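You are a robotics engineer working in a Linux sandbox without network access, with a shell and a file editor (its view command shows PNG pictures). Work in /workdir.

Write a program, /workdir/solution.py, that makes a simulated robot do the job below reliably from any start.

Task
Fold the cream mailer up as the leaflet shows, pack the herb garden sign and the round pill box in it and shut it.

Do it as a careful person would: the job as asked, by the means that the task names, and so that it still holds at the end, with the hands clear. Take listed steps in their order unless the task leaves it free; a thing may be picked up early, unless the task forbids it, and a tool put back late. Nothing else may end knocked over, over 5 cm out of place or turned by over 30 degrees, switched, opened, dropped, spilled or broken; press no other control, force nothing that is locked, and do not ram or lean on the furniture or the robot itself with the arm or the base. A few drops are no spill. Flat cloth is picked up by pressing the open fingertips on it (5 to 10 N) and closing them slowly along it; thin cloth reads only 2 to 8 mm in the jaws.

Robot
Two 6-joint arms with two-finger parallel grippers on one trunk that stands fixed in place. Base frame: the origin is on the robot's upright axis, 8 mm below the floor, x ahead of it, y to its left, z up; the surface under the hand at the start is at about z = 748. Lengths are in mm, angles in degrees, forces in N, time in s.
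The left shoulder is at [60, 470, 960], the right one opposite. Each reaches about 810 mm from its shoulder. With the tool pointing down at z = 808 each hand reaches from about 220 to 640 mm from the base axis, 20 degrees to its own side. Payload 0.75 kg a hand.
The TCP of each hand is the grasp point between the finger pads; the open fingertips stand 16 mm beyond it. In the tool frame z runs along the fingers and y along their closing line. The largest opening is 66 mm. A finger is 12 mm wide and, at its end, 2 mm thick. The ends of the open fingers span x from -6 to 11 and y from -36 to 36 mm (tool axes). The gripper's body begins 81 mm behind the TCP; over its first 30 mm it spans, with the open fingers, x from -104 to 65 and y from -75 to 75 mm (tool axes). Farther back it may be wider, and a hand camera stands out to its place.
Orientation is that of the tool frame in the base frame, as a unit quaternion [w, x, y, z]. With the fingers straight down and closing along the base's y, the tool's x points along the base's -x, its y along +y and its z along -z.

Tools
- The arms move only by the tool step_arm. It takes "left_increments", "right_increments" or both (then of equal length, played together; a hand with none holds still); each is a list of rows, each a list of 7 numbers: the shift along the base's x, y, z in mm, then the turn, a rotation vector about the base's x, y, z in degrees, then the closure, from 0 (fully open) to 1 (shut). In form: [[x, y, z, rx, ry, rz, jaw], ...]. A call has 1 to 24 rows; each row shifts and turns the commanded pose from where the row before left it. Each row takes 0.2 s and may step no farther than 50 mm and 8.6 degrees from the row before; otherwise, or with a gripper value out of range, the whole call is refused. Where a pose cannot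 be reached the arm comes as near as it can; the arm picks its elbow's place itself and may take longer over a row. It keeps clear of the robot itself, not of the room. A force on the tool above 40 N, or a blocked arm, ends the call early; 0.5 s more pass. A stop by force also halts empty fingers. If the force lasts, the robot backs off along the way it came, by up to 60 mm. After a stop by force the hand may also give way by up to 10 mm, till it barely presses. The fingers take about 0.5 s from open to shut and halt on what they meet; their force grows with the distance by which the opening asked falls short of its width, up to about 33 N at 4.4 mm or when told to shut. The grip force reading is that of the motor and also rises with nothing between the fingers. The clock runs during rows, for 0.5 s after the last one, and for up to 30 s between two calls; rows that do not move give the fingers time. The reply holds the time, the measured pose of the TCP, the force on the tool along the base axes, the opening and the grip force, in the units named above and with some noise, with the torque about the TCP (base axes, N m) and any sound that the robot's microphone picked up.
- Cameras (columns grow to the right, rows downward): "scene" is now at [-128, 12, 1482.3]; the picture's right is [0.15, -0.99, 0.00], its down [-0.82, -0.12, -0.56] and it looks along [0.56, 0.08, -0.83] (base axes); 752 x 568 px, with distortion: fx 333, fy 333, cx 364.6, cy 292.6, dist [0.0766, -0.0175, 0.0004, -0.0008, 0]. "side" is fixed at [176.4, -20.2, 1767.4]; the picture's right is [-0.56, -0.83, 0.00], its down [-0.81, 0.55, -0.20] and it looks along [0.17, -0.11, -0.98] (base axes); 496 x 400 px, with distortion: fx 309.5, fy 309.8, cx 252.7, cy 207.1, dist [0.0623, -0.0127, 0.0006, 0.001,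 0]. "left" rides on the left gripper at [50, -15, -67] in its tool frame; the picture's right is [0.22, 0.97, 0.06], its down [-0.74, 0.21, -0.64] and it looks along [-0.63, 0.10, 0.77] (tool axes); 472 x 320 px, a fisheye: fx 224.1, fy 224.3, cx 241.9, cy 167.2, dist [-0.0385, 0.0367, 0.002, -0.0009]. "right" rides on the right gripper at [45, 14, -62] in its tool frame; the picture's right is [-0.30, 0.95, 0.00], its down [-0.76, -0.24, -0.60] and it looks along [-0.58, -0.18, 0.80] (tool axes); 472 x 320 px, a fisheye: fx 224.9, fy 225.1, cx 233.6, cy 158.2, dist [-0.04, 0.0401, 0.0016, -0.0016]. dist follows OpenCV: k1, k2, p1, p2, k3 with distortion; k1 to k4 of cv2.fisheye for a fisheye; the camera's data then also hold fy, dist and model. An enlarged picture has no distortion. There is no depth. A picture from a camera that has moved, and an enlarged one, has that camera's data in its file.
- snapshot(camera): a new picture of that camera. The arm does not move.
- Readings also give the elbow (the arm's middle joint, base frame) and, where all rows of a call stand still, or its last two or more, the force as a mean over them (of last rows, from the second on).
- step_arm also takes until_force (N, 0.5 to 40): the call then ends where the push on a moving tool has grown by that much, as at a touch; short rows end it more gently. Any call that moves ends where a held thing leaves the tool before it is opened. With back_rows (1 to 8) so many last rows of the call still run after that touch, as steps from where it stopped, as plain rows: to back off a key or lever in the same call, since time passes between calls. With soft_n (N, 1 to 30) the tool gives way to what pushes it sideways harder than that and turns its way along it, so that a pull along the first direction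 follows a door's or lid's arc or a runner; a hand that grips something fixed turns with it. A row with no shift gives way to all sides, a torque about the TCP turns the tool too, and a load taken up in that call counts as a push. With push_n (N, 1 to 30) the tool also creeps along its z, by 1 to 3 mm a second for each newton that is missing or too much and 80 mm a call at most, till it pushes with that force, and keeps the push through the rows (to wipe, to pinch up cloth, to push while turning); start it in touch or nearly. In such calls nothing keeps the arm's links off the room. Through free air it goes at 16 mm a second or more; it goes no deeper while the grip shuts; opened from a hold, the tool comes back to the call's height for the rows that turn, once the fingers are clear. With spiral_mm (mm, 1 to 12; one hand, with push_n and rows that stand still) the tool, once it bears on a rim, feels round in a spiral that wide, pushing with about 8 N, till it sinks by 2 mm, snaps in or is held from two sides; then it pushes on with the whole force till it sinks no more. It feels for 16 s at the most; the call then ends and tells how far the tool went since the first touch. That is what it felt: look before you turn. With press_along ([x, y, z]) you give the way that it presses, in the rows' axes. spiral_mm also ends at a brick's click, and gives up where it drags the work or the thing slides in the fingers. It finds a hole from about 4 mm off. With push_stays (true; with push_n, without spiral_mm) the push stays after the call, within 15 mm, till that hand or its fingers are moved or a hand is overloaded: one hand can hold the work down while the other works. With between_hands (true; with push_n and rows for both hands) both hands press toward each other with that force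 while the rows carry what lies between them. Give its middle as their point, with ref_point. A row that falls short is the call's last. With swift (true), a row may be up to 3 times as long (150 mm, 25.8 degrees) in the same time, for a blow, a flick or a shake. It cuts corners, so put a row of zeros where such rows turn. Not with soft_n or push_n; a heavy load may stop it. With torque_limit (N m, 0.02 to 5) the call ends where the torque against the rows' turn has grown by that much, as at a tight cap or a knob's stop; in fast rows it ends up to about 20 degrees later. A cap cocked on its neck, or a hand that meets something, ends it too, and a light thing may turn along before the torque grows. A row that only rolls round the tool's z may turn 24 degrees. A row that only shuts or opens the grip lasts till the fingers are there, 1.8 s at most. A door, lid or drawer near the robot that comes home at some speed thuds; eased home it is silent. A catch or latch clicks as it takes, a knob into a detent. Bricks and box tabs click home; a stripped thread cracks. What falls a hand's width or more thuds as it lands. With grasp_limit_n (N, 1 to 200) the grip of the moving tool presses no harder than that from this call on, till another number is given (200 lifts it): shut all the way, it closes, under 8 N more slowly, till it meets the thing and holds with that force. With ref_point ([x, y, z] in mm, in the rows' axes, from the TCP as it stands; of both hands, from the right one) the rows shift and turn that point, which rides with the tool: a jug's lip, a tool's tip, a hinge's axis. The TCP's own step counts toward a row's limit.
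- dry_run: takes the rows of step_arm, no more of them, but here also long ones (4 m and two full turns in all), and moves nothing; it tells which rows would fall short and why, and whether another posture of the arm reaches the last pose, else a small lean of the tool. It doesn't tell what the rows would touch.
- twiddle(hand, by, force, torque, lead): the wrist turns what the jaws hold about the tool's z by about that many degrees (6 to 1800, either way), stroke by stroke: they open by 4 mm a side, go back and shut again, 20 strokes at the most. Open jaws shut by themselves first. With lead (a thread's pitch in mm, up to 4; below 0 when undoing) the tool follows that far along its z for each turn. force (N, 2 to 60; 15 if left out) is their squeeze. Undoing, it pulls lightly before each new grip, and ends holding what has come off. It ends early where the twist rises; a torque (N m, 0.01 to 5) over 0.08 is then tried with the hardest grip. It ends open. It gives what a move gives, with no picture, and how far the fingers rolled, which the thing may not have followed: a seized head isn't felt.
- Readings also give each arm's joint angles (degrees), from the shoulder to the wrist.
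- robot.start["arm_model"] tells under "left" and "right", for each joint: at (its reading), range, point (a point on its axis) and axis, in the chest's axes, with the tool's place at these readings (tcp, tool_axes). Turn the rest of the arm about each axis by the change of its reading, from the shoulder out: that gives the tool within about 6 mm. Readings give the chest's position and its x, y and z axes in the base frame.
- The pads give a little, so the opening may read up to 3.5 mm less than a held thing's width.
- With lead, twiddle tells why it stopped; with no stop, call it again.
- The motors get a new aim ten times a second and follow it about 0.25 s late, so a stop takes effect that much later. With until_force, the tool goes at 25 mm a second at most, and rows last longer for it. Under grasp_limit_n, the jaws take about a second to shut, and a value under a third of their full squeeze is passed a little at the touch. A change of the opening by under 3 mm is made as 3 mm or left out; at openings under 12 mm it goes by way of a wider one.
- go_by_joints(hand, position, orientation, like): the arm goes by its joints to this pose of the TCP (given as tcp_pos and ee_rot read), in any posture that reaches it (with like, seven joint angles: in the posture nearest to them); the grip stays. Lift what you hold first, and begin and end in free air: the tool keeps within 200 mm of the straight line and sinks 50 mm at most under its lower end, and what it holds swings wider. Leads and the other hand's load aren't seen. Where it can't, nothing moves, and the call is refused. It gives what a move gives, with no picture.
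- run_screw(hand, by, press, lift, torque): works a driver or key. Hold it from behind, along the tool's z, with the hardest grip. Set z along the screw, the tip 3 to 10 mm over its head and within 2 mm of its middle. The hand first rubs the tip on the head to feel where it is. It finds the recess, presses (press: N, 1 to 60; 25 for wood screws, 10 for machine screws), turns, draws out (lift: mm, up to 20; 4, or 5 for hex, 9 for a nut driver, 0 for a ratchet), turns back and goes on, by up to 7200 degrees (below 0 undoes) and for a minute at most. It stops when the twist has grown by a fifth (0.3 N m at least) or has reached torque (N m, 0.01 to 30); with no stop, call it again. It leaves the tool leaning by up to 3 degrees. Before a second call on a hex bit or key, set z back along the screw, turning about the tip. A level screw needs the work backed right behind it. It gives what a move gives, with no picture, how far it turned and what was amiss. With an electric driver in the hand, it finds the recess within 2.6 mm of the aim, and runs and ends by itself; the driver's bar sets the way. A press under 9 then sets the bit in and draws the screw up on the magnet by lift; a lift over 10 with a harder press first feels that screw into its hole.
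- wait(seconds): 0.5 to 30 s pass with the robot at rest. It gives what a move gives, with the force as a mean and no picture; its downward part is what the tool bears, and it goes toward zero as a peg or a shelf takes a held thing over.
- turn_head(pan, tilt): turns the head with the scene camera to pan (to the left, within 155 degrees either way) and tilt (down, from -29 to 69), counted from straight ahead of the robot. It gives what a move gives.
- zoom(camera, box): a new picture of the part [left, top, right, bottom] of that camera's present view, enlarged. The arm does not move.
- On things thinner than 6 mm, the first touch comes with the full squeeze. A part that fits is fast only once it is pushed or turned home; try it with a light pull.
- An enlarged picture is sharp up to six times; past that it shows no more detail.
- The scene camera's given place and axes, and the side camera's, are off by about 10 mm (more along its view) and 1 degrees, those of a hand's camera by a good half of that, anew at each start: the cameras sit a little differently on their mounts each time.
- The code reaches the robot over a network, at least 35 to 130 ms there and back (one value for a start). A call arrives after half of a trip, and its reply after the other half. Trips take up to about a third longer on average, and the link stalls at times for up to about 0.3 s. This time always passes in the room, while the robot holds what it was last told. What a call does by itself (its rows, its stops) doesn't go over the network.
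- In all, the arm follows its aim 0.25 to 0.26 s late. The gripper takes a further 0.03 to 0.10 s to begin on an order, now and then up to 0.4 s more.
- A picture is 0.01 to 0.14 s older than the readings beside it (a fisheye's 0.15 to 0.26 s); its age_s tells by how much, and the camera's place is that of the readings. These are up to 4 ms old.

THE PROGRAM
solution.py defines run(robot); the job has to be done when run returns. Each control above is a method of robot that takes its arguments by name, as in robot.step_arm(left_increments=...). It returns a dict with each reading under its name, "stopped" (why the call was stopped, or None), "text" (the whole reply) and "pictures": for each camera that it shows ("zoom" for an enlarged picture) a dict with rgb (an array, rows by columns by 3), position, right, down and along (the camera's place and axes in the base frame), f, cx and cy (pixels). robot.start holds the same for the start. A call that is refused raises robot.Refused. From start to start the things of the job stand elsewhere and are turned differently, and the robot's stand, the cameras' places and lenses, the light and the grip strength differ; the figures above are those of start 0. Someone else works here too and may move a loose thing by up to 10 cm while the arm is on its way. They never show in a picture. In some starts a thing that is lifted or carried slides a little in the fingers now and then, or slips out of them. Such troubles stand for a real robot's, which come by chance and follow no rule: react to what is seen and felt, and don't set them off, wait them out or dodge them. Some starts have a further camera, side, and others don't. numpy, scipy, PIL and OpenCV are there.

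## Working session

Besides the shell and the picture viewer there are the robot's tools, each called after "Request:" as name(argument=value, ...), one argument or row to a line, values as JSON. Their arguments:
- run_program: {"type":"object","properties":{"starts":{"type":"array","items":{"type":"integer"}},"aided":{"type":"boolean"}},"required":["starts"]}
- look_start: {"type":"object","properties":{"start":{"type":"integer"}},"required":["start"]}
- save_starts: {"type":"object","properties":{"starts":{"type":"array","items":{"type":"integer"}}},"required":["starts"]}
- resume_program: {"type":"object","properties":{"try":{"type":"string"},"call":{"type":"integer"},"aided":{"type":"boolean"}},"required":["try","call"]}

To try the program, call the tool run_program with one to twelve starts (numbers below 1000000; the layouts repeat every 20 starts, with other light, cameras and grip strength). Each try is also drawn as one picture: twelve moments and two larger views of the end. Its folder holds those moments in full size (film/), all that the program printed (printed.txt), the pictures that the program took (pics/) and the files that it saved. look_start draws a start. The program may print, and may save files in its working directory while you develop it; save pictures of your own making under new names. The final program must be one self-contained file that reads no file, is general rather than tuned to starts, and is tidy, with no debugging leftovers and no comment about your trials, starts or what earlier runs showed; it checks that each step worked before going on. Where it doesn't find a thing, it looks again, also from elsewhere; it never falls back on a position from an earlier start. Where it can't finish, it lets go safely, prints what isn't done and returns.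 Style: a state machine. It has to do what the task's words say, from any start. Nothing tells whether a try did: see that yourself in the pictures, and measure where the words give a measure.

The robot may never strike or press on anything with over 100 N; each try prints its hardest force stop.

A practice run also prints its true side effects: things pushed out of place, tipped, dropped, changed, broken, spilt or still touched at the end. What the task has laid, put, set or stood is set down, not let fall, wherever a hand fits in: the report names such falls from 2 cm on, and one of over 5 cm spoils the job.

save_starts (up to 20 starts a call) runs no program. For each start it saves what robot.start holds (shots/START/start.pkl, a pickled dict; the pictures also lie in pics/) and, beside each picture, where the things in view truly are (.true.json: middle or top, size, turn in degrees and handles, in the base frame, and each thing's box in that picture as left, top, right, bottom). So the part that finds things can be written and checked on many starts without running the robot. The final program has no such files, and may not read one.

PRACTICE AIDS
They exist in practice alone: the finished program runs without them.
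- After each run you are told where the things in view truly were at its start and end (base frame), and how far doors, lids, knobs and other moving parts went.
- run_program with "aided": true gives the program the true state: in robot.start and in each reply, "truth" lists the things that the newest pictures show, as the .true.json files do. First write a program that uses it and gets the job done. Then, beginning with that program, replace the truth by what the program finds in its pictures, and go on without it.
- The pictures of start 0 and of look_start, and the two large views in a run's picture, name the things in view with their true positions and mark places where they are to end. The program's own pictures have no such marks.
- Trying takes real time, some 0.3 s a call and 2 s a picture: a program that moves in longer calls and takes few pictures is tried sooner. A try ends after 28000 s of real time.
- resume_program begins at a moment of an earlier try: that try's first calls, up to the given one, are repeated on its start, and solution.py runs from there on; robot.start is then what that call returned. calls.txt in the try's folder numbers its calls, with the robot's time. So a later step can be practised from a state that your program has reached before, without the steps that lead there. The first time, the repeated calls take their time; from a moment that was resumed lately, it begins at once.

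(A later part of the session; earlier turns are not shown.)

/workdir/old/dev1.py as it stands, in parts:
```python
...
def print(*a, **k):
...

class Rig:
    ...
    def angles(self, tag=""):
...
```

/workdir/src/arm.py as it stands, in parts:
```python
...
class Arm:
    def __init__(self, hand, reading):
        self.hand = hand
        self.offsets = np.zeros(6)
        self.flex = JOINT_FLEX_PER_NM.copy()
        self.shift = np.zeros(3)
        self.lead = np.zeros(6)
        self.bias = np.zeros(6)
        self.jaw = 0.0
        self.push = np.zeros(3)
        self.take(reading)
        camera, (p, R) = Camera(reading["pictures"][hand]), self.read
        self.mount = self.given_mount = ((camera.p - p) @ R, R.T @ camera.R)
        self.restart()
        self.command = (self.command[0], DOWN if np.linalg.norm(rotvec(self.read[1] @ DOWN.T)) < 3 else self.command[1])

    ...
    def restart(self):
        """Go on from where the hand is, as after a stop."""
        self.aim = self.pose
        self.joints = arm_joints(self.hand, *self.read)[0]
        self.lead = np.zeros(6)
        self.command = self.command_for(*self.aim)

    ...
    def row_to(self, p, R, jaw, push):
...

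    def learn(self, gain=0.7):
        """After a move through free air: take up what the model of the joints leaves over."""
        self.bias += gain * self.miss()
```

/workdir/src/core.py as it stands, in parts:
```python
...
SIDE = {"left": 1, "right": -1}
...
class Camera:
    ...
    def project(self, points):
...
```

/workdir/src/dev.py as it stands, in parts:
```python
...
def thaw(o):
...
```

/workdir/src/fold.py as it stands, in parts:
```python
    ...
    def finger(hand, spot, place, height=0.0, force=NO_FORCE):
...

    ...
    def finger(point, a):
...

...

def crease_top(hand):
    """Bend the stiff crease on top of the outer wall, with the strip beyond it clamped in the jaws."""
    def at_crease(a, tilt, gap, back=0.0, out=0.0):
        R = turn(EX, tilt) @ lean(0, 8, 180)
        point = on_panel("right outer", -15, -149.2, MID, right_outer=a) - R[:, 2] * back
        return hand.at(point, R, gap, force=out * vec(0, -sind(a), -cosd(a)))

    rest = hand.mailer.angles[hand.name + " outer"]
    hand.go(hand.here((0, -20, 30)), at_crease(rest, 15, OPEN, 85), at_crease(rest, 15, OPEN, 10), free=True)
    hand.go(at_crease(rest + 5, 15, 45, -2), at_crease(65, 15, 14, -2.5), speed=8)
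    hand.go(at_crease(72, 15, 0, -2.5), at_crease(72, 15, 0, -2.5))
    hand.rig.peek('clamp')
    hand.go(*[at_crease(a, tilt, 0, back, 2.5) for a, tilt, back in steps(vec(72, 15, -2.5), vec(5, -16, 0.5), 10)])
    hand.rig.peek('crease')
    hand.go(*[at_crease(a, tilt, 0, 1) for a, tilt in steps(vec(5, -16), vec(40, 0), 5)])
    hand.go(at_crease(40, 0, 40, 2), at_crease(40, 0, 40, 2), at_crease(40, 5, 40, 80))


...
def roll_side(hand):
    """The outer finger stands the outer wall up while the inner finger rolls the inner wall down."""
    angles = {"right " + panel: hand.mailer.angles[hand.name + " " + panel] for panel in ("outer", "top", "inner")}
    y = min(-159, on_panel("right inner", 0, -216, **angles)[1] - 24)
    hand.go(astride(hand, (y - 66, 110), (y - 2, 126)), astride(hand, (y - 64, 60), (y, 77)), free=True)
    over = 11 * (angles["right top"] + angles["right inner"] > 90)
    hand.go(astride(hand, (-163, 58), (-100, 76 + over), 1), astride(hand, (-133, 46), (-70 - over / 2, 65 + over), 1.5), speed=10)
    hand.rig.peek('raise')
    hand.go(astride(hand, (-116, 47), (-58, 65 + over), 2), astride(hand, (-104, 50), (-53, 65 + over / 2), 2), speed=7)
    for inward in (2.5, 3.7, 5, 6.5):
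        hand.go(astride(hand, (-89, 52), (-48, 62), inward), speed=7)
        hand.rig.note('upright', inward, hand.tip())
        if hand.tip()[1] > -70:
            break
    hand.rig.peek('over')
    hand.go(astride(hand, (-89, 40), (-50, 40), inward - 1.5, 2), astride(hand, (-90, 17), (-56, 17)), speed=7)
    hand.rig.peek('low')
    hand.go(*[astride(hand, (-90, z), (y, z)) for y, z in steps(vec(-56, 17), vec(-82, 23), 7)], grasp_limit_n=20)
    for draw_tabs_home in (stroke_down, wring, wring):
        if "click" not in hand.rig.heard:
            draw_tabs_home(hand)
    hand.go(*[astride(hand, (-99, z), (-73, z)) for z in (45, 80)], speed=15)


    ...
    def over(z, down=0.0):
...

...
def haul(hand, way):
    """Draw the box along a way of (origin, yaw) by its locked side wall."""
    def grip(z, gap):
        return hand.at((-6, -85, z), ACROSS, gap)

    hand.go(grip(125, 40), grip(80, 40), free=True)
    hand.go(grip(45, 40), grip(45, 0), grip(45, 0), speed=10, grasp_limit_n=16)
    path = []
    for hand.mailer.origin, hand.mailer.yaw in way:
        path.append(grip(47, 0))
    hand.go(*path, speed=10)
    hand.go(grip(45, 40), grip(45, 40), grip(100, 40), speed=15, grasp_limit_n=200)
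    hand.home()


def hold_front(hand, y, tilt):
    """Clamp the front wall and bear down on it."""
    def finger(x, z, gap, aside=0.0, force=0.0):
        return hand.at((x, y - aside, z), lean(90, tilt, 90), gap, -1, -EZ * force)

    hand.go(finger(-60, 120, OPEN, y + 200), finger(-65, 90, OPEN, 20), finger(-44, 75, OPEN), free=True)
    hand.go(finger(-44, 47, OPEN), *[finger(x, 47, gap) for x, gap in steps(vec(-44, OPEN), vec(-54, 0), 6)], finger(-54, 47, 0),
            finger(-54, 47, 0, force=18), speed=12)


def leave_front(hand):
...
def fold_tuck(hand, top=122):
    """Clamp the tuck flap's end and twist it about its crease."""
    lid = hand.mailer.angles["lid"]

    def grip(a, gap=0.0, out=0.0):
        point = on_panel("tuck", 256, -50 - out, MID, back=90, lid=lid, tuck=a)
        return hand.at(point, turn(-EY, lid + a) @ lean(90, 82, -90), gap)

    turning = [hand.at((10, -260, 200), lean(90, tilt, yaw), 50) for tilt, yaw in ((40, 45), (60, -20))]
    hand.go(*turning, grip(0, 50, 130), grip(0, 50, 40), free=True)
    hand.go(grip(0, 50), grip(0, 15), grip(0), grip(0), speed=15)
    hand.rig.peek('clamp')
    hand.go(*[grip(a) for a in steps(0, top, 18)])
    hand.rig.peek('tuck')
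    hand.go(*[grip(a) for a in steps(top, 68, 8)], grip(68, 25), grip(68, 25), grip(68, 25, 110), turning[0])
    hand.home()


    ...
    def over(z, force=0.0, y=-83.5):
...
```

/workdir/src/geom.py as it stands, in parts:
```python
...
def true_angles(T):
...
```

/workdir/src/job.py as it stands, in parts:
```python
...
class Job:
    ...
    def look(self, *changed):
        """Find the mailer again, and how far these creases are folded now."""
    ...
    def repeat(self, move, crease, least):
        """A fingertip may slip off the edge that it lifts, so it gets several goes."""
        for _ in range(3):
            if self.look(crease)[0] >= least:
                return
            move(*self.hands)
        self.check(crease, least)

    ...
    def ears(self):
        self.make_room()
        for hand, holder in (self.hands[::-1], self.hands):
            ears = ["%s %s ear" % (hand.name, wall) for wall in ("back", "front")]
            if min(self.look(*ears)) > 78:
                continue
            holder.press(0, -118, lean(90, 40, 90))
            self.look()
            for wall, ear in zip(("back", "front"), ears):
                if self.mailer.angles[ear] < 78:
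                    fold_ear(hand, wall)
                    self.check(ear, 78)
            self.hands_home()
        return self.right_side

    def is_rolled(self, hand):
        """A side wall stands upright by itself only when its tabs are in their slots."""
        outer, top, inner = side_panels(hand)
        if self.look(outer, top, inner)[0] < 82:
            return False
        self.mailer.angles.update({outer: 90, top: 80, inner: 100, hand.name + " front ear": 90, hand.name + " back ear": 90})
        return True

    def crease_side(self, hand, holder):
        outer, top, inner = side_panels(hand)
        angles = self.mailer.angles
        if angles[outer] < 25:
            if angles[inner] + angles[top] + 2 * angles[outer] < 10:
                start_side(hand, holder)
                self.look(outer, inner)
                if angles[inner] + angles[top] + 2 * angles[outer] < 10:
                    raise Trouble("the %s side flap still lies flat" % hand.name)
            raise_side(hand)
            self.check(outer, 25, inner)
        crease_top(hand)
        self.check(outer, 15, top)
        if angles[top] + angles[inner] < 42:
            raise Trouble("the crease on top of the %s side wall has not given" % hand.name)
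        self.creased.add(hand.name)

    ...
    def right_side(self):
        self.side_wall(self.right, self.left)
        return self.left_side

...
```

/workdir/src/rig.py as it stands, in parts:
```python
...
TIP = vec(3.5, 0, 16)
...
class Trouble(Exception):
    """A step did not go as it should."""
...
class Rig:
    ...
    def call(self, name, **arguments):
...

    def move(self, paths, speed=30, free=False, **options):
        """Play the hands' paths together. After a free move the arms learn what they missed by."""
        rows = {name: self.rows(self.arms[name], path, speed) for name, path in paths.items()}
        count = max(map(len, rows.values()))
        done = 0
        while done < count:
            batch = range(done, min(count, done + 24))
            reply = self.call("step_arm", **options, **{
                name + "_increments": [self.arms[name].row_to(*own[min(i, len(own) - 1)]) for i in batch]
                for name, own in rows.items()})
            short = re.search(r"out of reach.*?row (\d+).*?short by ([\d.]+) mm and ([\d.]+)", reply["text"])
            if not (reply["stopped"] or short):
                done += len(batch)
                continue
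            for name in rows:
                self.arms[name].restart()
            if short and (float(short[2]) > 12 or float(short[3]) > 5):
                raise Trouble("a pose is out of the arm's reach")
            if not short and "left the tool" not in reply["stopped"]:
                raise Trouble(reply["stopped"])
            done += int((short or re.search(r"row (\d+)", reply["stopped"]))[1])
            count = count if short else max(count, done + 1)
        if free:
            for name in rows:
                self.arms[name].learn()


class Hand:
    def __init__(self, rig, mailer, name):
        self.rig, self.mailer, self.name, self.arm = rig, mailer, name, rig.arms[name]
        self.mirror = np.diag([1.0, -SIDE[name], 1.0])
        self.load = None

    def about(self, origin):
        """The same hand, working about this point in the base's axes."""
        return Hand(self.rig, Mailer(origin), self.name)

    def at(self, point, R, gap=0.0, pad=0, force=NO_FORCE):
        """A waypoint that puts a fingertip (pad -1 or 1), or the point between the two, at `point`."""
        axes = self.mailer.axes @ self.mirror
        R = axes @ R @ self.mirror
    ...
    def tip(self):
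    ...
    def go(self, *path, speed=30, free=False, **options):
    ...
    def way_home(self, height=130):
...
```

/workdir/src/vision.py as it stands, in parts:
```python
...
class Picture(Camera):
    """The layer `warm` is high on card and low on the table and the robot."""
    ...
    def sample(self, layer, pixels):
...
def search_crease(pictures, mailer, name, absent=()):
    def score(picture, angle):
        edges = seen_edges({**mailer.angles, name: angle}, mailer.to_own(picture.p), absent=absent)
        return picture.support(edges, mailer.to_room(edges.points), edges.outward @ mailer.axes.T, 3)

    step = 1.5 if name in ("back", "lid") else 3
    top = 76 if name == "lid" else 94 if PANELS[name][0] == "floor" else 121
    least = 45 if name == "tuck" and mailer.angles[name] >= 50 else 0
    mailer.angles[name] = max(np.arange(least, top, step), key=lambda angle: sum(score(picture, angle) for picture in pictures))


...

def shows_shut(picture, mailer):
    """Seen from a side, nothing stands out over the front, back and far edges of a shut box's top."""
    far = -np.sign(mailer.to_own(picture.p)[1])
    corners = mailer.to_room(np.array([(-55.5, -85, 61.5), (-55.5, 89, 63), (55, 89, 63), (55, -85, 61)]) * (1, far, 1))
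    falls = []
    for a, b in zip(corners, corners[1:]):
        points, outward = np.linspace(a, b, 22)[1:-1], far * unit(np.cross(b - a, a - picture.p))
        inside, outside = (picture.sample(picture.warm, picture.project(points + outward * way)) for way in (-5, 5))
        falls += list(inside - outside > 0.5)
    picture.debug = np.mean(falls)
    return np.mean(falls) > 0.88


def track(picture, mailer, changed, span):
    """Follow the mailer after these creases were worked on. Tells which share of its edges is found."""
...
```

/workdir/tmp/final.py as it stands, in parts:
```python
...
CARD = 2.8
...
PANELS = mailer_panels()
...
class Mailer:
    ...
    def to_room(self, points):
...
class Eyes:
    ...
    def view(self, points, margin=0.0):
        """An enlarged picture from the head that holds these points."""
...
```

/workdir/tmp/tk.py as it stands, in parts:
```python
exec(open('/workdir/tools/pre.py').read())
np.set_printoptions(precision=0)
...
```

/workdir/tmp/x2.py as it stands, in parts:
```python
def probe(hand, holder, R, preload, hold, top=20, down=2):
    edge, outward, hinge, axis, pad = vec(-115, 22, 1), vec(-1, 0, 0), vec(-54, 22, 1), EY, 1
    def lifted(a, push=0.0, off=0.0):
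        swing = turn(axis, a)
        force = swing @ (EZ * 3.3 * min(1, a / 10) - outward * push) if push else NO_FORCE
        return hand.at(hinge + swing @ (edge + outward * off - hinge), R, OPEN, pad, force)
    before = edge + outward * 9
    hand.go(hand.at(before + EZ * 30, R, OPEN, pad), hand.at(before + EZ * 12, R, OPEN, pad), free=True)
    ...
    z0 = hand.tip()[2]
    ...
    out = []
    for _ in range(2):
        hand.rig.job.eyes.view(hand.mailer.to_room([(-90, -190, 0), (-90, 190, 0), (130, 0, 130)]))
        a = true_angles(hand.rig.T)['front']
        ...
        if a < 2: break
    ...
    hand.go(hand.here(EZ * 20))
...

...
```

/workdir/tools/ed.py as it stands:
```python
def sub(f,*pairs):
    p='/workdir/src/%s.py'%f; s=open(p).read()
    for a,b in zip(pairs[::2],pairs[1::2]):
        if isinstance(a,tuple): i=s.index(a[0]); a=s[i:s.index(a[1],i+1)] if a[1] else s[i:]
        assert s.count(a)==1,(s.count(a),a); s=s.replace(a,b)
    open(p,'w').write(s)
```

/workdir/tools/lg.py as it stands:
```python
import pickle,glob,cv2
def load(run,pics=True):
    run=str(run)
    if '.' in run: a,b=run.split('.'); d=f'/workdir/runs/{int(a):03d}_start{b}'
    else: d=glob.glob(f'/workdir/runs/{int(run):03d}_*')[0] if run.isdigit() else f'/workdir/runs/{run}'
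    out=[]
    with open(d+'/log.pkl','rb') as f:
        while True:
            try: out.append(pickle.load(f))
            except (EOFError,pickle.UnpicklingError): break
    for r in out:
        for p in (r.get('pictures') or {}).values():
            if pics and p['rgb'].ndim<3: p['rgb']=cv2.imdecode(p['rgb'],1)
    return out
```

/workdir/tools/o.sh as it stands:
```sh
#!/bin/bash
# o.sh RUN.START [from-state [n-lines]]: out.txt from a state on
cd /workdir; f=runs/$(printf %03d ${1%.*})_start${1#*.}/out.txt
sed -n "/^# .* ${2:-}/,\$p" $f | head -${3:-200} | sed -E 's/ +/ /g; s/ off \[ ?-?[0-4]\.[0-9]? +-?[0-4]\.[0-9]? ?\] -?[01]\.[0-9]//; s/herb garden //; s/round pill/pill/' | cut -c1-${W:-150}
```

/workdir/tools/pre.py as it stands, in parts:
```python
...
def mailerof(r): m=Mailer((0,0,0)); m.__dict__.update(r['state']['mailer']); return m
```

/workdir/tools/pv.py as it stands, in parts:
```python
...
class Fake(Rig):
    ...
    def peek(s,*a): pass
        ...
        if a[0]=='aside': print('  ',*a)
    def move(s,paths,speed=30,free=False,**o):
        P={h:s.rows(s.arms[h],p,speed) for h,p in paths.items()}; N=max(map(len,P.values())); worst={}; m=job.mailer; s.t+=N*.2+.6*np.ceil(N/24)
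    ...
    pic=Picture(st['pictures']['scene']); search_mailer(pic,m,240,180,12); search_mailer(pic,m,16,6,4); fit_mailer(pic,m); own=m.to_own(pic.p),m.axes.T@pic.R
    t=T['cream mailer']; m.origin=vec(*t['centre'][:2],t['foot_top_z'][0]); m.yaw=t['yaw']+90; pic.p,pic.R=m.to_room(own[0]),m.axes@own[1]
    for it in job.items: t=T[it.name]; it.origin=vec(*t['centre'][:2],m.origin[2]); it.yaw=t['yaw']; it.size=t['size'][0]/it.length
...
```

```bash
cd /workdir && tools/o.sh 76.129 flaps 40 | grep -vE "^ look" | tail -22; python3 tools/tr.py 76.129 425 444; python3 tools/show.py 76.126 3 600 218 222 227
```

```text
 == 422 squeeze Rwing=172
 == 433 wing Lwing=50 lid=8
 == 435 wing Lwing=131 lid=1
 !! 436 fold_wing ['stopped in row 7 (left hand): the held thing left the tool; the commanded pose is now the measured one']
 == 438 squeeze Lwing=172
 441 r miss [ 8. 14.8 31.3] F [ 2.6 2.2 -0.1] w 66.0
# 442 t=697 shut
 443 r miss [ 7.2 15.4 31.4] F [-1.9 -1.2 -0.8] w 66.0
 448 r miss [ 9.6 15.5 30.8] F [ 6.2 3.4 -0.2] w 63.0
 449 r miss [-1.5 4. 10.1] F [6.7 3.6 3.4] w 60.6
 == 450 roof off [-0.5 5.4] 0.4 back=91 lid=19 tuck=89
 451 r miss [-4.3 4.5 7.6] F [4.3 2. 2.5] w 54.0
 453 r miss [-2.4 3.9 10.3] F [1.4 3.4 2.2] w 60.7
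 == 454 entry off [-1. 5.2] 0.5 lid=46 tuck=104
 455 r miss [-0.5 3.3 9.8] F [2.3 3.2 1.8] w 60.7
 == 456 in off [-1. 5.2] 0.5 lid=58
 == 460 down off [-0. 5.2] 0.5 lid=86 tuck=46
 . 460 lid [-35.5 -11.6 70.2]
 464 r miss [ 0.1 3.1 11.8] F [-4. -2.3 0.3] w 63.7
 467 r miss [2.1 7.4 7.9] F [ 2.6 1.5 -0.7] w 63.7
 . 467 shut [np.float64(0.4), np.float64(0.5166666666666667)]
TROUBLE the lid is not shut
425 l tip -80 251 148.6 miss -0 1 -1 rot -0 -0 0 push 0 0 0 F 3 -3 -0 w 66 r352
428 r tip -78 39 75.6 miss -1 -1 1 rot -0 -0 0 push 0 0 0 F -3 -3 0 w 66 r453
429 r tip -54 41 46.5 miss -0 2 -0 rot -0 0 -0 push 0 0 -18 F -2 -0 16 w 2 r467
431 l tip 107 142 118.2 miss -1 2 0 rot -0 -0 0 push 0 0 0 F -3 2 1 w 66 r488
432 l tip 54 101 113.3 miss -1 -3 -3 rot 1 0 -0 push -3 -1 0 F 5 1 -2 w 66 r458
434 l tip 52 53 116.7 miss 0 -2 0 rot 0 -0 -0 push 0 -1 0 F -4 3 1 w 66 r478
436 l tip 51 48 117.3 miss 1 -2 -0 rot -0 -0 -0 push 0 0 0 F -1 1 1 w 7 r479
437 l tip 50 48 117.2 miss 0 -2 -0 rot -0 0 -0 push 0 0 0 F 4 -2 0 w 7 r478
439 l tip 47 191 126.0 miss -1 1 -4 rot -0 0 -0 push 0 0 0 F 3 -1 -2 w 66 r415
440 l tip -27 264 148.6 miss -0 1 -1 rot 0 -0 -1 push 0 0 0 F 4 -1 -1 w 66 r388
441 r tip -71 -234 181.4 miss 8 15 31 rot 2 -3 -1 push 0 0 0 F 3 2 -0 w 66 r331
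443 l tip -34 257 148.6 miss -1 2 -1 rot 0 -0 -0 push 0 0 0 F 3 -2 -1 w 66 r388
443 r tip -13 -238 181.6 miss 7 15 31 rot 2 -3 -0 push 0 0 0 F -2 -1 -1 w 66 r384
3
```

View /workdir/tmp/m.png

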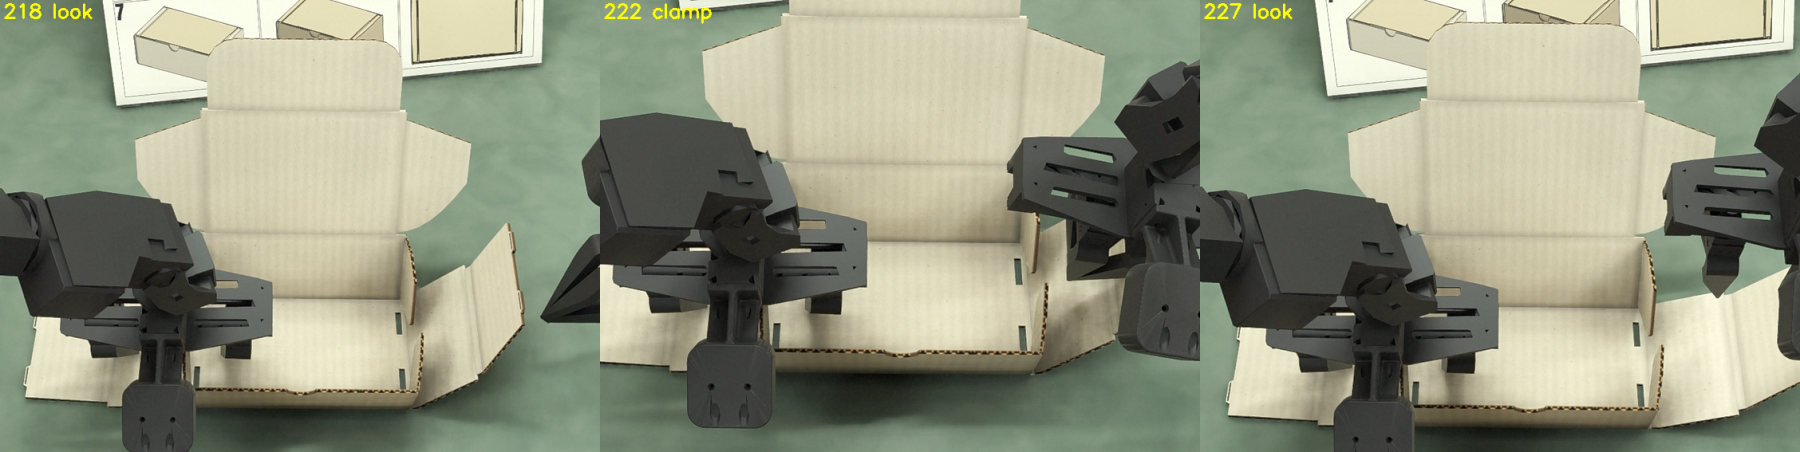

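```bash
cd /workdir && cat > tmp/st.py <<'EOF'
import sys,glob; sys.path[:0]=['/workdir/tools']
from lg import load
import numpy as np
np.set_printoptions(precision=0,suppress=True)
for d in sorted(glob.glob('runs/05[4-9]_*')+glob.glob('runs/0[67]*_*')):
    try: L=[r for r in load(d[5:],False) if r['call']=='step_arm']
    except Exception: continue
    for i,r in enumerate(L[:-1]):
        if r['stopped'] or 'out of reach' in r['text']:
            mv=''.join(k[0] for k in r['args'] if 'incr' in k)
            if not any(np.linalg.norm(r['state'][h]['push'])>3 for h in('left','right')): continue
            s=d[5:].replace('_start','.')+' %d %s %s %s'%(r['n'],r['tag'],mv,'reach' if not r['stopped'] else 'left' if 'left the' in r['stopped'] else 'force')
            for h in('left','right'):
                if np.linalg.norm(r['state'][h]['push'])>3: s+=' | %s push %s Fz %s dz %.0f'%(h[0],r['state'][h]['push'],[round(q[h+'_contact_force'][2]) for q in L[i-1:i+2]],L[i+1][h+'_tcp_pos'][2]-r[h+'_tcp_pos'][2])
            print(s)
EOF
python3 tmp/st.py | awk 'NR<=30'
```

```text
056.2 147 raise_front_wall r reach | l push [  0.   0. -20.] Fz [20, 20, 19] dz 0
056.2 158 raise_front_wall r reach | l push [  0.   0. -20.] Fz [19, 20, 20] dz 0
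056.2 169 raise_front_wall r reach | l push [  0.   0. -20.] Fz [22, 22, 22] dz 0
056.3 237 slide lr force | l push [  3.   1. -12.] Fz [20, 2, -2] dz 2 | r push [  3.  -0. -12.] Fz [15, 1, 1] dz -0
056.3 472 roll_side l force | r push [  0.   0. -20.] Fz [27, 5, 2] dz 0
056.7 224 raise_front_wall r reach | l push [  0.   0. -20.] Fz [22, 23, 24] dz 0
056.7 235 raise_front_wall r reach | l push [  0.   0. -20.] Fz [22, 22, 22] dz 0
056.7 246 raise_front_wall r reach | l push [  0.   0. -20.] Fz [19, 20, 20] dz 0
056.8 180 slide lr force | l push [  3.   1. -12.] Fz [12, 2, -1] dz 3 | r push [  3.  -1. -12.] Fz [18, 14, 4] dz 1
056.8 251 raise_front_wall r reach | l push [  0.   0. -20.] Fz [22, 23, 22] dz 0
056.8 262 raise_front_wall r reach | l push [  0.   0. -20.] Fz [22, 22, 22] dz 0
056.8 273 raise_front_wall r reach | l push [  0.   0. -20.] Fz [23, 24, 23] dz 0
057.9 151 xp lr reach | l push [ 0.  0. -5.] Fz [1, 12, -1] dz 62 | r push [ 0.  0. -5.] Fz [2, 6, -1] dz 67
063.14 440 crease_lid r reach | r push [-1.  0. -4.] Fz [2, 2, 0] dz 51
063.14 458 crease_lid r reach | r push [-1.  0. -4.] Fz [1, 2, 2] dz -10
073.13 537 fold_wing l left | r push [  0.   0. -18.] Fz [18, -1, 0] dz 0
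073.14 534 wring r left | l push [  0.   0. -13.] Fz [16, 2, 2] dz 0
073.14 536 wring r left | l push [  0.   0. -13.] Fz [2, -1, 2] dz -0
074.123 467 fold_wing l left | r push [  0.   0. -18.] Fz [18, -1, 0] dz 0
076.126 345 press_ridge r left | l push [  0.   0. -16.] Fz [2, 2, 2] dz 0
076.126 349 leave_box r left | l push [  0.   0. -16.] Fz [2, 0, 1] dz 0
076.129 436 fold_wing l left | r push [  0.   0. -18.] Fz [17, 0, -1] dz 0
076.131 429 fold_wing r left | l push [  0.   0. -18.] Fz [17, 4, -1] dz 0
076.131 445 fold_wing l left | r push [  0.   0. -18.] Fz [18, 3, 2] dz 0
```

```bash
cd /workdir && cat > tmp/bs.py <<'EOF'
import sys,glob,collections; sys.path[:0]=['/workdir/tools']
from lg import load
import numpy as np
S=collections.defaultdict(list); txt=None
for d in sorted(glob.glob('runs/07[46]_*')+glob.glob('runs/063*')):
    L=[r for r in load(d[5:],False)]
    for a,b in zip(L,L[1:]):
        if 'out of reach' in a.get('text',''): txt=[l for l in a['text'].split('\n') if 'reach' in l]
        if d.endswith(('126','129','131','123')) or '063' in d: continue
        for h in('left','right'):
            m=np.linalg.norm((b['state'][h]['bias']-a['state'][h]['bias'])[:3])/.7
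            if m>0: S[a['tag']].append(m)
print(' | '.join('%s %.1f/%.1f'%(k,np.median(v),max(v)) for k,v in S.items())); print(txt)
EOF
python3 tmp/bs.py; grep -hE "look.*(outer|top|inner)=" runs/07[46]_*/out.txt | grep -oE "[RL]outer=-?[0-9]+/-?[0-9]+" | awk -F'[=/]' '{d=$2-$3; if (d>5||d<-5) print}' | tr '\n' ' '; sed -n '/^class Mailer/,$p' src/model.py | head -30
```

```text
look_closer 1.7/5.2 | slide 1.8/4.8 | press 1.5/4.0 | scoop 1.7/6.2 | lift_lid 2.0/4.9 | raise_front_wall 2.0/5.3 | fold_ear 1.6/3.4 | hold_floor 1.3/3.9 | start_side 1.4/3.8 | raise_side 1.2/3.6 | crease_top 1.2/2.6 | press_ears 1.4/2.8 | roll_side 1.5/5.2 | press_ridge 2.6/4.9 | enter_box 2.0/4.3 | hold_front 1.5/8.2 | fold_tuck 1.8/3.2 | fold_wing 1.6/3.2 | hold_side 1.7/5.4 | bend_tuck 4.0/7.5 | free 2.0/5.9
["right hand out of reach, approached as far as the arm can: row 5 (row 5: the arm can't take that pose from this posture; short by 22.0 mm and 5.0 degrees)"]
Router=93/45 Router=91/44 Router=92/44 Router=84/69 Router=12/69 Router=84/50 Router=1/50 class Mailer:
    """Where the mailer is and how far each crease is folded."""

    def __init__(self, origin, yaw=0.0):
        self.origin, self.yaw, self.angles = np.array(origin, float), yaw, dict.fromkeys(PANELS, 0.0)

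    @property
    def axes(self):
        return turn(EZ, self.yaw)

    def to_room(self, points):
        return self.origin + np.asarray(points, float) @ self.axes.T

    def to_own(self, points):
        return (points - self.origin) @ self.axes

    def corners(self):
        return [self.to_room(np.insert(PANELS[name][3], 2, MID, 1) @ R.T + t) for name, (R, t) in folded(self.angles).items()]


def frames(angles):
    placed = folded(angles).values()
    return np.array([R for R, _ in placed]), np.array([t for _, t in placed])


def seen_edges(angles, eye, ignored=(), absent=()):
    """The edges that show from `eye`: those against the table, and cut edges that face it."""
    R, t = frames(angles)
    present = np.array([index for index, name in enumerate(PANELS) if name not in absent])
```

```bash
cd /workdir && cat > tmp/ro.py <<'EOF'
exec(open('/workdir/tools/pre.py').read())
A={True:[],False:[]}
for d in sorted(glob.glob('runs/07[46]_start*')):
    L=load(d[5:],False); stage=None
    for i,r in enumerate(L[:-1]):
        if r['call']=='mark': stage=r['tag']
        if r['call']=='zoom' and r['tag']=='look' and stage in('right_side','left_side'):
            h=stage[:-5]; T=true_angles({t['name'].replace('cream mailer ',''):t for t in r['truth']}); a=T.get(h+' outer')
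            prev=[q['tag'] for q in L[:i] if q['call']=='step_arm'][-1]
            if a is None or a<25 or prev not in('home','raise_side'): continue
            pic=r['pictures']['zoom']; pic['rgb']=cv2.imdecode(pic['rgb'],1); P=Picture(pic); sc=r['state']['job']['eyes']['scene']; P.p,P.R=sc['p'],sc['R']
            m=mailerof(L[i+1]); s=SIDE[h]
            def w(y,z,layer): return np.median(P.sample(layer,P.project(m.to_room([(x,s*y,z) for x in range(-30,31,10)]))))
            rg=(P.red-P.green)*10
            A[a>85].append((w(50,3,P.warm)-w(100,30,P.warm),w(50,3,rg)-w(100,30,rg),a,int(d.split('start')[1])))
for k,v in A.items():
    v=np.array(v); print(k,len(v),np.percentile(v[:,0],[0,5,50,95,100]),np.percentile(v[:,1],[0,5,50,95,100]))
print(sorted(A[False],key=lambda x:-x[1])[:3])
EOF
python3 tmp/ro.py
```

```text
True 37 [1.59 1.82 2.36 2.85 3.06] [1.77 1.79 2.3  2.76 2.8 ]
False 56 [-0.02  0.1   0.38  0.59  0.69] [-0.42 -0.32 -0.19 -0.02  0.14]
[(np.float32(0.43212175), np.float32(0.13876453), 42.5, 131), (np.float32(-0.021483898), np.float32(-0.00969696), 69.3, 126), (np.float32(0.5793257), np.float32(-0.010536671), 43.5, 120)]
```

```bash
cd /workdir && cat > tmp/e.py <<'EOF'
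exec(open('tools/ed.py').read())
sub('vision','''    top = 76 if name == "lid" else 94 if PANELS[name][0] == "floor" else 121
''','''    top = {"lid": 76, "outer": 64, "front": 94, "back": 94}.get(name.split()[-1], 121)
''','def shows_shut(','''def shows_table_beside(picture, mailer, side):
    """Tells whether the table shows close beside a side wall, which a wall that leans out would hide."""
    def redness(y, z):
        points = mailer.to_room([(x, side * y, z) for x in range(-30, 31, 10)])
        return np.median(picture.sample(picture.red - picture.green, picture.project(points)))

    return redness(50, CARD) - redness(100, 30) > 0.08


def shows_shut(''')
sub('job',('        if self.look(outer, top, inner)[0] < 82:','    def crease_side'),'''        self.mailer.angles.update({outer: 90, top: 80, inner: 100, hand.name + " front ear": 89, hand.name + " back ear": 89})
        self.look()
        if shows_table_beside(self.eyes.view(self.mailer.origin, 160), self.mailer, SIDE[hand.name]):
            return True
        self.look(outer, top, inner)
        return False

''')
sub('arm','''        self.aim = self.pose
        self.joints''','''        self.aim, self.push = self.pose, np.zeros(3)
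        self.joints''','''        self.push = np.zeros(3)
        self.take''','''        self.take''',
('    def learn(',None),'''    def learn(self):
        """After a move through free air: take up what the model of the joints leaves over. Tells how much that is."""
        miss = self.miss()
        self.bias += 0.7 * miss
        return np.linalg.norm(miss[:3])
''')
sub('rig',('    def move(','class Hand'),'''    def move(self, paths, speed=30, free=False, **options):
        """Play the hands' paths together. After a free move the arms learn what they missed by."""
        rows = {name: self.rows(self.arms[name], path, speed) for name, path in paths.items()}
        idle = {name: [(*arm.aim, arm.jaw, arm.push)] for name, arm in self.arms.items() if name not in rows}
        count = max(map(len, rows.values()))
        done = 0
        while done < count:
            batch = range(done, min(count, done + 24))
            reply = self.call("step_arm", **options, **{
                name + "_increments": [self.arms[name].row_to(*own[min(i, len(own) - 1)]) for i in batch]
                for name, own in rows.items()})
            short = re.search(r"out of reach.*?row (\\d+).*?short by ([\\d.]+) mm and ([\\d.]+)", reply["text"])
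            if short:
                for name in rows:
                    self.arms[name].restart()
                if float(short[2]) > 12 or float(short[3]) > 5:
                    raise Trouble("a pose is out of the arm's reach")
                done += int(short[1])
            elif reply["stopped"]:
                # A stop ends the push of both hands. Card that gives way in the jaws causes one too, and does no harm.
                for arm in self.arms.values():
                    arm.restart()
                if "left the tool" not in reply["stopped"]:
                    raise Trouble(reply["stopped"])
                if idle:
                    self.move(idle)
                row = re.search(r"row (\\d+)", reply["stopped"])
                done += int(row[1]) if row else len(batch)
                count = max(count, done + 1)
            else:
                done += len(batch)
        if free:
            self.arrive(paths)

    def arrive(self, paths):
        for _ in range(3):
            if max(self.arms[name].learn() for name in paths) < 10:
                return
            self.move({name: path[-1:] for name, path in paths.items()})
        raise Trouble("a hand does not get to its place")


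''')
sub('job','''        for _ in range(3):
            hand.go(*hand.way_home(), free=True)''','''        for _ in range(2):
            hand.go(*hand.way_home(), free=True)''')
EOF
python3 tmp/e.py
cat > tmp/ou.py <<'EOF'
exec(open('/workdir/tools/pre.py').read())
E=[]
for d in sorted(glob.glob('runs/07[46]_start*')):
    L=load(d[5:],False); stage=None
    for i,r in enumerate(L[:-1]):
        if r['call']=='mark': stage=r['tag']
        if r['call']=='zoom' and r['tag']=='look' and stage in('right_side','left_side') and L[i-1]['tag'] in('raise_side','crease_top'):
            h=stage[:-5]; T=true_angles({t['name'].replace('cream mailer ',''):t for t in r['truth']})
            pic=r['pictures']['zoom']; pic['rgb']=cv2.imdecode(pic['rgb'],1); P=Picture(pic); sc=r['state']['job']['eyes']['scene']; P.p,P.R=sc['p'],sc['R']
            m=mailerof(r); o,t,n=[h+' '+k for k in('outer','top','inner')]
            track(P,m,(o,n if L[i-1]['tag']=='raise_side' else t),20); A=m.angles
            if n in T: E.append((L[i-1]['tag'][0],d.split('start')[1],round(A[o]),round(T[o]),round(A[t]+A[n]),round(T[t]+T[n])))
for k in 'rc':
    v=np.array([e[2:] for e in E if e[0]==k]); print(k,len(v),v.min(0),v.max(0),[e for e in E if e[0]==k and (abs(e[2]-e[3])>4 or abs(e[4]-e[5])>14)])
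EOF
python3 tmp/ou.py; tools/o.sh 76.126 right_side 70 | sed -n 31,48p
```

```text
 == 282 under Router=51
 == 284 raise Router=95 Rbear=103 Rfear=104
 look 286 0.44 [401.6 -25.4] -0 Router=92/44 Rtop=27/-0 Rinner=120/25
 == 290 clamp Router=43
 == 292 crease Router=2
 look 295 0.42 [401.8 -25.5] -0 Router=16/18 Rtop=55/-0 Rinner=121/24
 look 298 0.63 [401.5 -24.6] -0 front=68 back=71/68 Rtop=55/-0 Rinner=121/24
 == 302 ears front=86 back=88
 look 303 0.56 [401.1 -24.8] -0 front=86 back=88 Rtop=55/-0 Rinner=121/24
 . 304 ears [4.4 2. ] [ 0.5 -69.8 49.7] [-2.8 1.7 16.9] 10.7
 look 305 0.58 [401.2 -24.6] -0 front=89 back=92 Rtop=55/-0 Rinner=121/24
 look 306 0.56 [401.2 -24.6] -0 front=89 back=92 Rtop=55/-0 Rinner=121/24
 == 309 raise Rtop=2 Router=49 Rbear=88 Rfear=86
 . 311 upright 2.5 [ -8.9 -68.4 54.2]
 == 312 over Router=90 Rbear=90 Rfear=90 Rwing=-1
 313 r miss [-0.9 3.3 21.9] F [-13.5 -12.8 34.1] w 37.4
 == 314 low Rinner=37 Rtop=3 Router=87 Lbear=90
 315 r miss [ 0.1 8.3 26.8] F [ 2.8 5.6 -2.3] w 7.5Traceback (most recent call last):
  File "/workdir/tmp/ou.py", line 12, in <module>
    if n in T: E.append((L[i-1]['tag'][0],d.split('start')[1],round(A[o]),round(T[o]),round(A[t]+A[n]),round(T[t]+T[n])))
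                                                                                ~^^^
KeyError: 'left outer'
```

```bash
cd /workdir && sed -i 's/"outer": 64, "front"/"outer": 64, "top": 70, "inner": 70, "front"/' src/vision.py && sed -i 's/if n in T: E/if {o,t,n}<=set(T): E/' tmp/ou.py && python3 tmp/ou.py; python3 - <<'EOF'
import sys,glob; sys.path[:0]=['/workdir/tools']
from lg import load
for d in sorted(glob.glob('runs/076_*'))[:7]:
    L=[r for r in load(d[5:],False) if r['call']=='step_arm' and r['tag']=='crease_top']
    print(d[-3:],[[r[k[:-11]+'_grip_width'] for k in r['args'] if 'incr' in k][0] for r in L][:16])
EOF
tools/o.sh 76.120 right_side 8
```

```text
r 37 [41 42 21 20] [45 45 32 31] []
c 20 [15 18 27 24] [ 35  33 176  67] [('c', '126', 17, 18, 176, 24)]
120 [66.0, 14.5, 2.4, 2.4, 2.4, 40.5, 66.0, 14.1, 2.4, 2.4, 2.4, 40.5]
122 [65.9, 14.1, 2.2, 2.4, 2.2, 40.2, 65.9, 14.2, 2.2, 2.4, 2.2, 40.2]
125 [65.6, 13.8, 2.4, 2.6, 2.4, 40.3, 65.6, 14.1, 2.4, 2.6, 2.4, 40.3]
126 [65.8, 13.7, 0.0, 0.0, 0.0, 40.0, 65.8, 14.4, 0.0, 0.0, 0.0, 40.0, 65.7, 14.2, 0.0, 0.0]
128 [66.1, 13.6, 2.3, 2.3, 2.3, 40.3, 66.1, 14.2, 2.3, 2.3, 2.3, 40.3]
129 [65.9, 13.9, 2.3, 2.3, 2.2, 40.1, 66.0, 14.1, 2.2, 2.3, 2.2, 40.1]
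130 [65.9, 14.0, 2.3, 2.3, 2.3, 40.2, 65.9, 14.0, 2.3, 2.3, 2.3, 40.2]
# 209 t=285 right_side
 look 213 0.61 [393.7 -30.3] -2 
 look 216 0.48 [393.8 -30.3] -1 Router=-0 Rinner=1
 220 r miss [-2.5 8.2 2.9] F [-2.1 -2.9 0.5] w 65.6
 == 221 lift 
 look 223 0.48 [393.6 -30.3] -1 Router=1 Rinner=1
TROUBLE the right side flap still lies flat
 == 224 trouble 
```

```bash
cd /workdir && cat > tmp/e.py <<'EOF'
exec(open('tools/ed.py').read())
sub('fold','''def crease_top(hand):''','''def check_clamp(hand, part):
    if hand.arm.width < 1:
        raise Trouble("the jaws have missed the %s" % part)


def crease_top(hand):''',
'''    hand.go(at_crease(72, 15, 0, -2.5), at_crease(72, 15, 0, -2.5))
''','''    hand.go(at_crease(72, 15, 0, -2.5), at_crease(72, 15, 0, -2.5))
    check_clamp(hand, "side flap")
''',
'''    hand.rig.peek('low')
''','''    hand.rig.peek('low')
    if hand.tip()[2] > 32:
        raise Trouble("the %s inner wall does not roll down" % hand.name)
''',
'''grip(45, 0), speed=10, grasp_limit_n=16)
''','''grip(45, 0), speed=10, grasp_limit_n=16)
    check_clamp(hand, "side wall")
''',
'''            finger(-54, 47, 0, force=18), speed=12)
''','''            finger(-54, 47, 0, force=18), speed=12)
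    check_clamp(hand, "front wall")
''',
'''grip(0), grip(0), speed=15)
''','''grip(0), grip(0), speed=15)
    check_clamp(hand, "tuck flap")
''')
EOF
python3 tmp/e.py; python3 - <<'EOF'
exec(open('/workdir/tools/pre.py').read())
import collections
S=collections.defaultdict(list)
for d in sorted(glob.glob('runs/07[46]_*')):
    L=load(d[5:],False)
    for a,b in zip(L,L[1:]):
        if a['call']!='step_arm': continue
        h=[k[:-11] for k in a['args'] if 'incr' in k][0]
        if a['tag']=='hold_front' and b['tag']!='hold_front' or a['tag']=='fold_tuck' and b['tag']=='clamp': S[a['tag']].append(a[h+'_grip_width'])
        if b['tag']=='low':
            A=thaw(a['state'][h]); p,R=A.pose; S['low'].append((p+R@TIP)[2]-a['state']['mailer']['origin'][2])
for k,v in S.items(): print(k,len(v),np.sort(v)[[0,1,-3,-2,-1]])
EOF
python3 tools/mk.py survey end 4
```

```text
low 35 [14.43 15.41 18.87 19.16 38.96]
hold_front 48 [2.3 2.3 2.6 2.6 2.6]
fold_tuck 16 [1.7 1.7 2.  2.  2. ]
```

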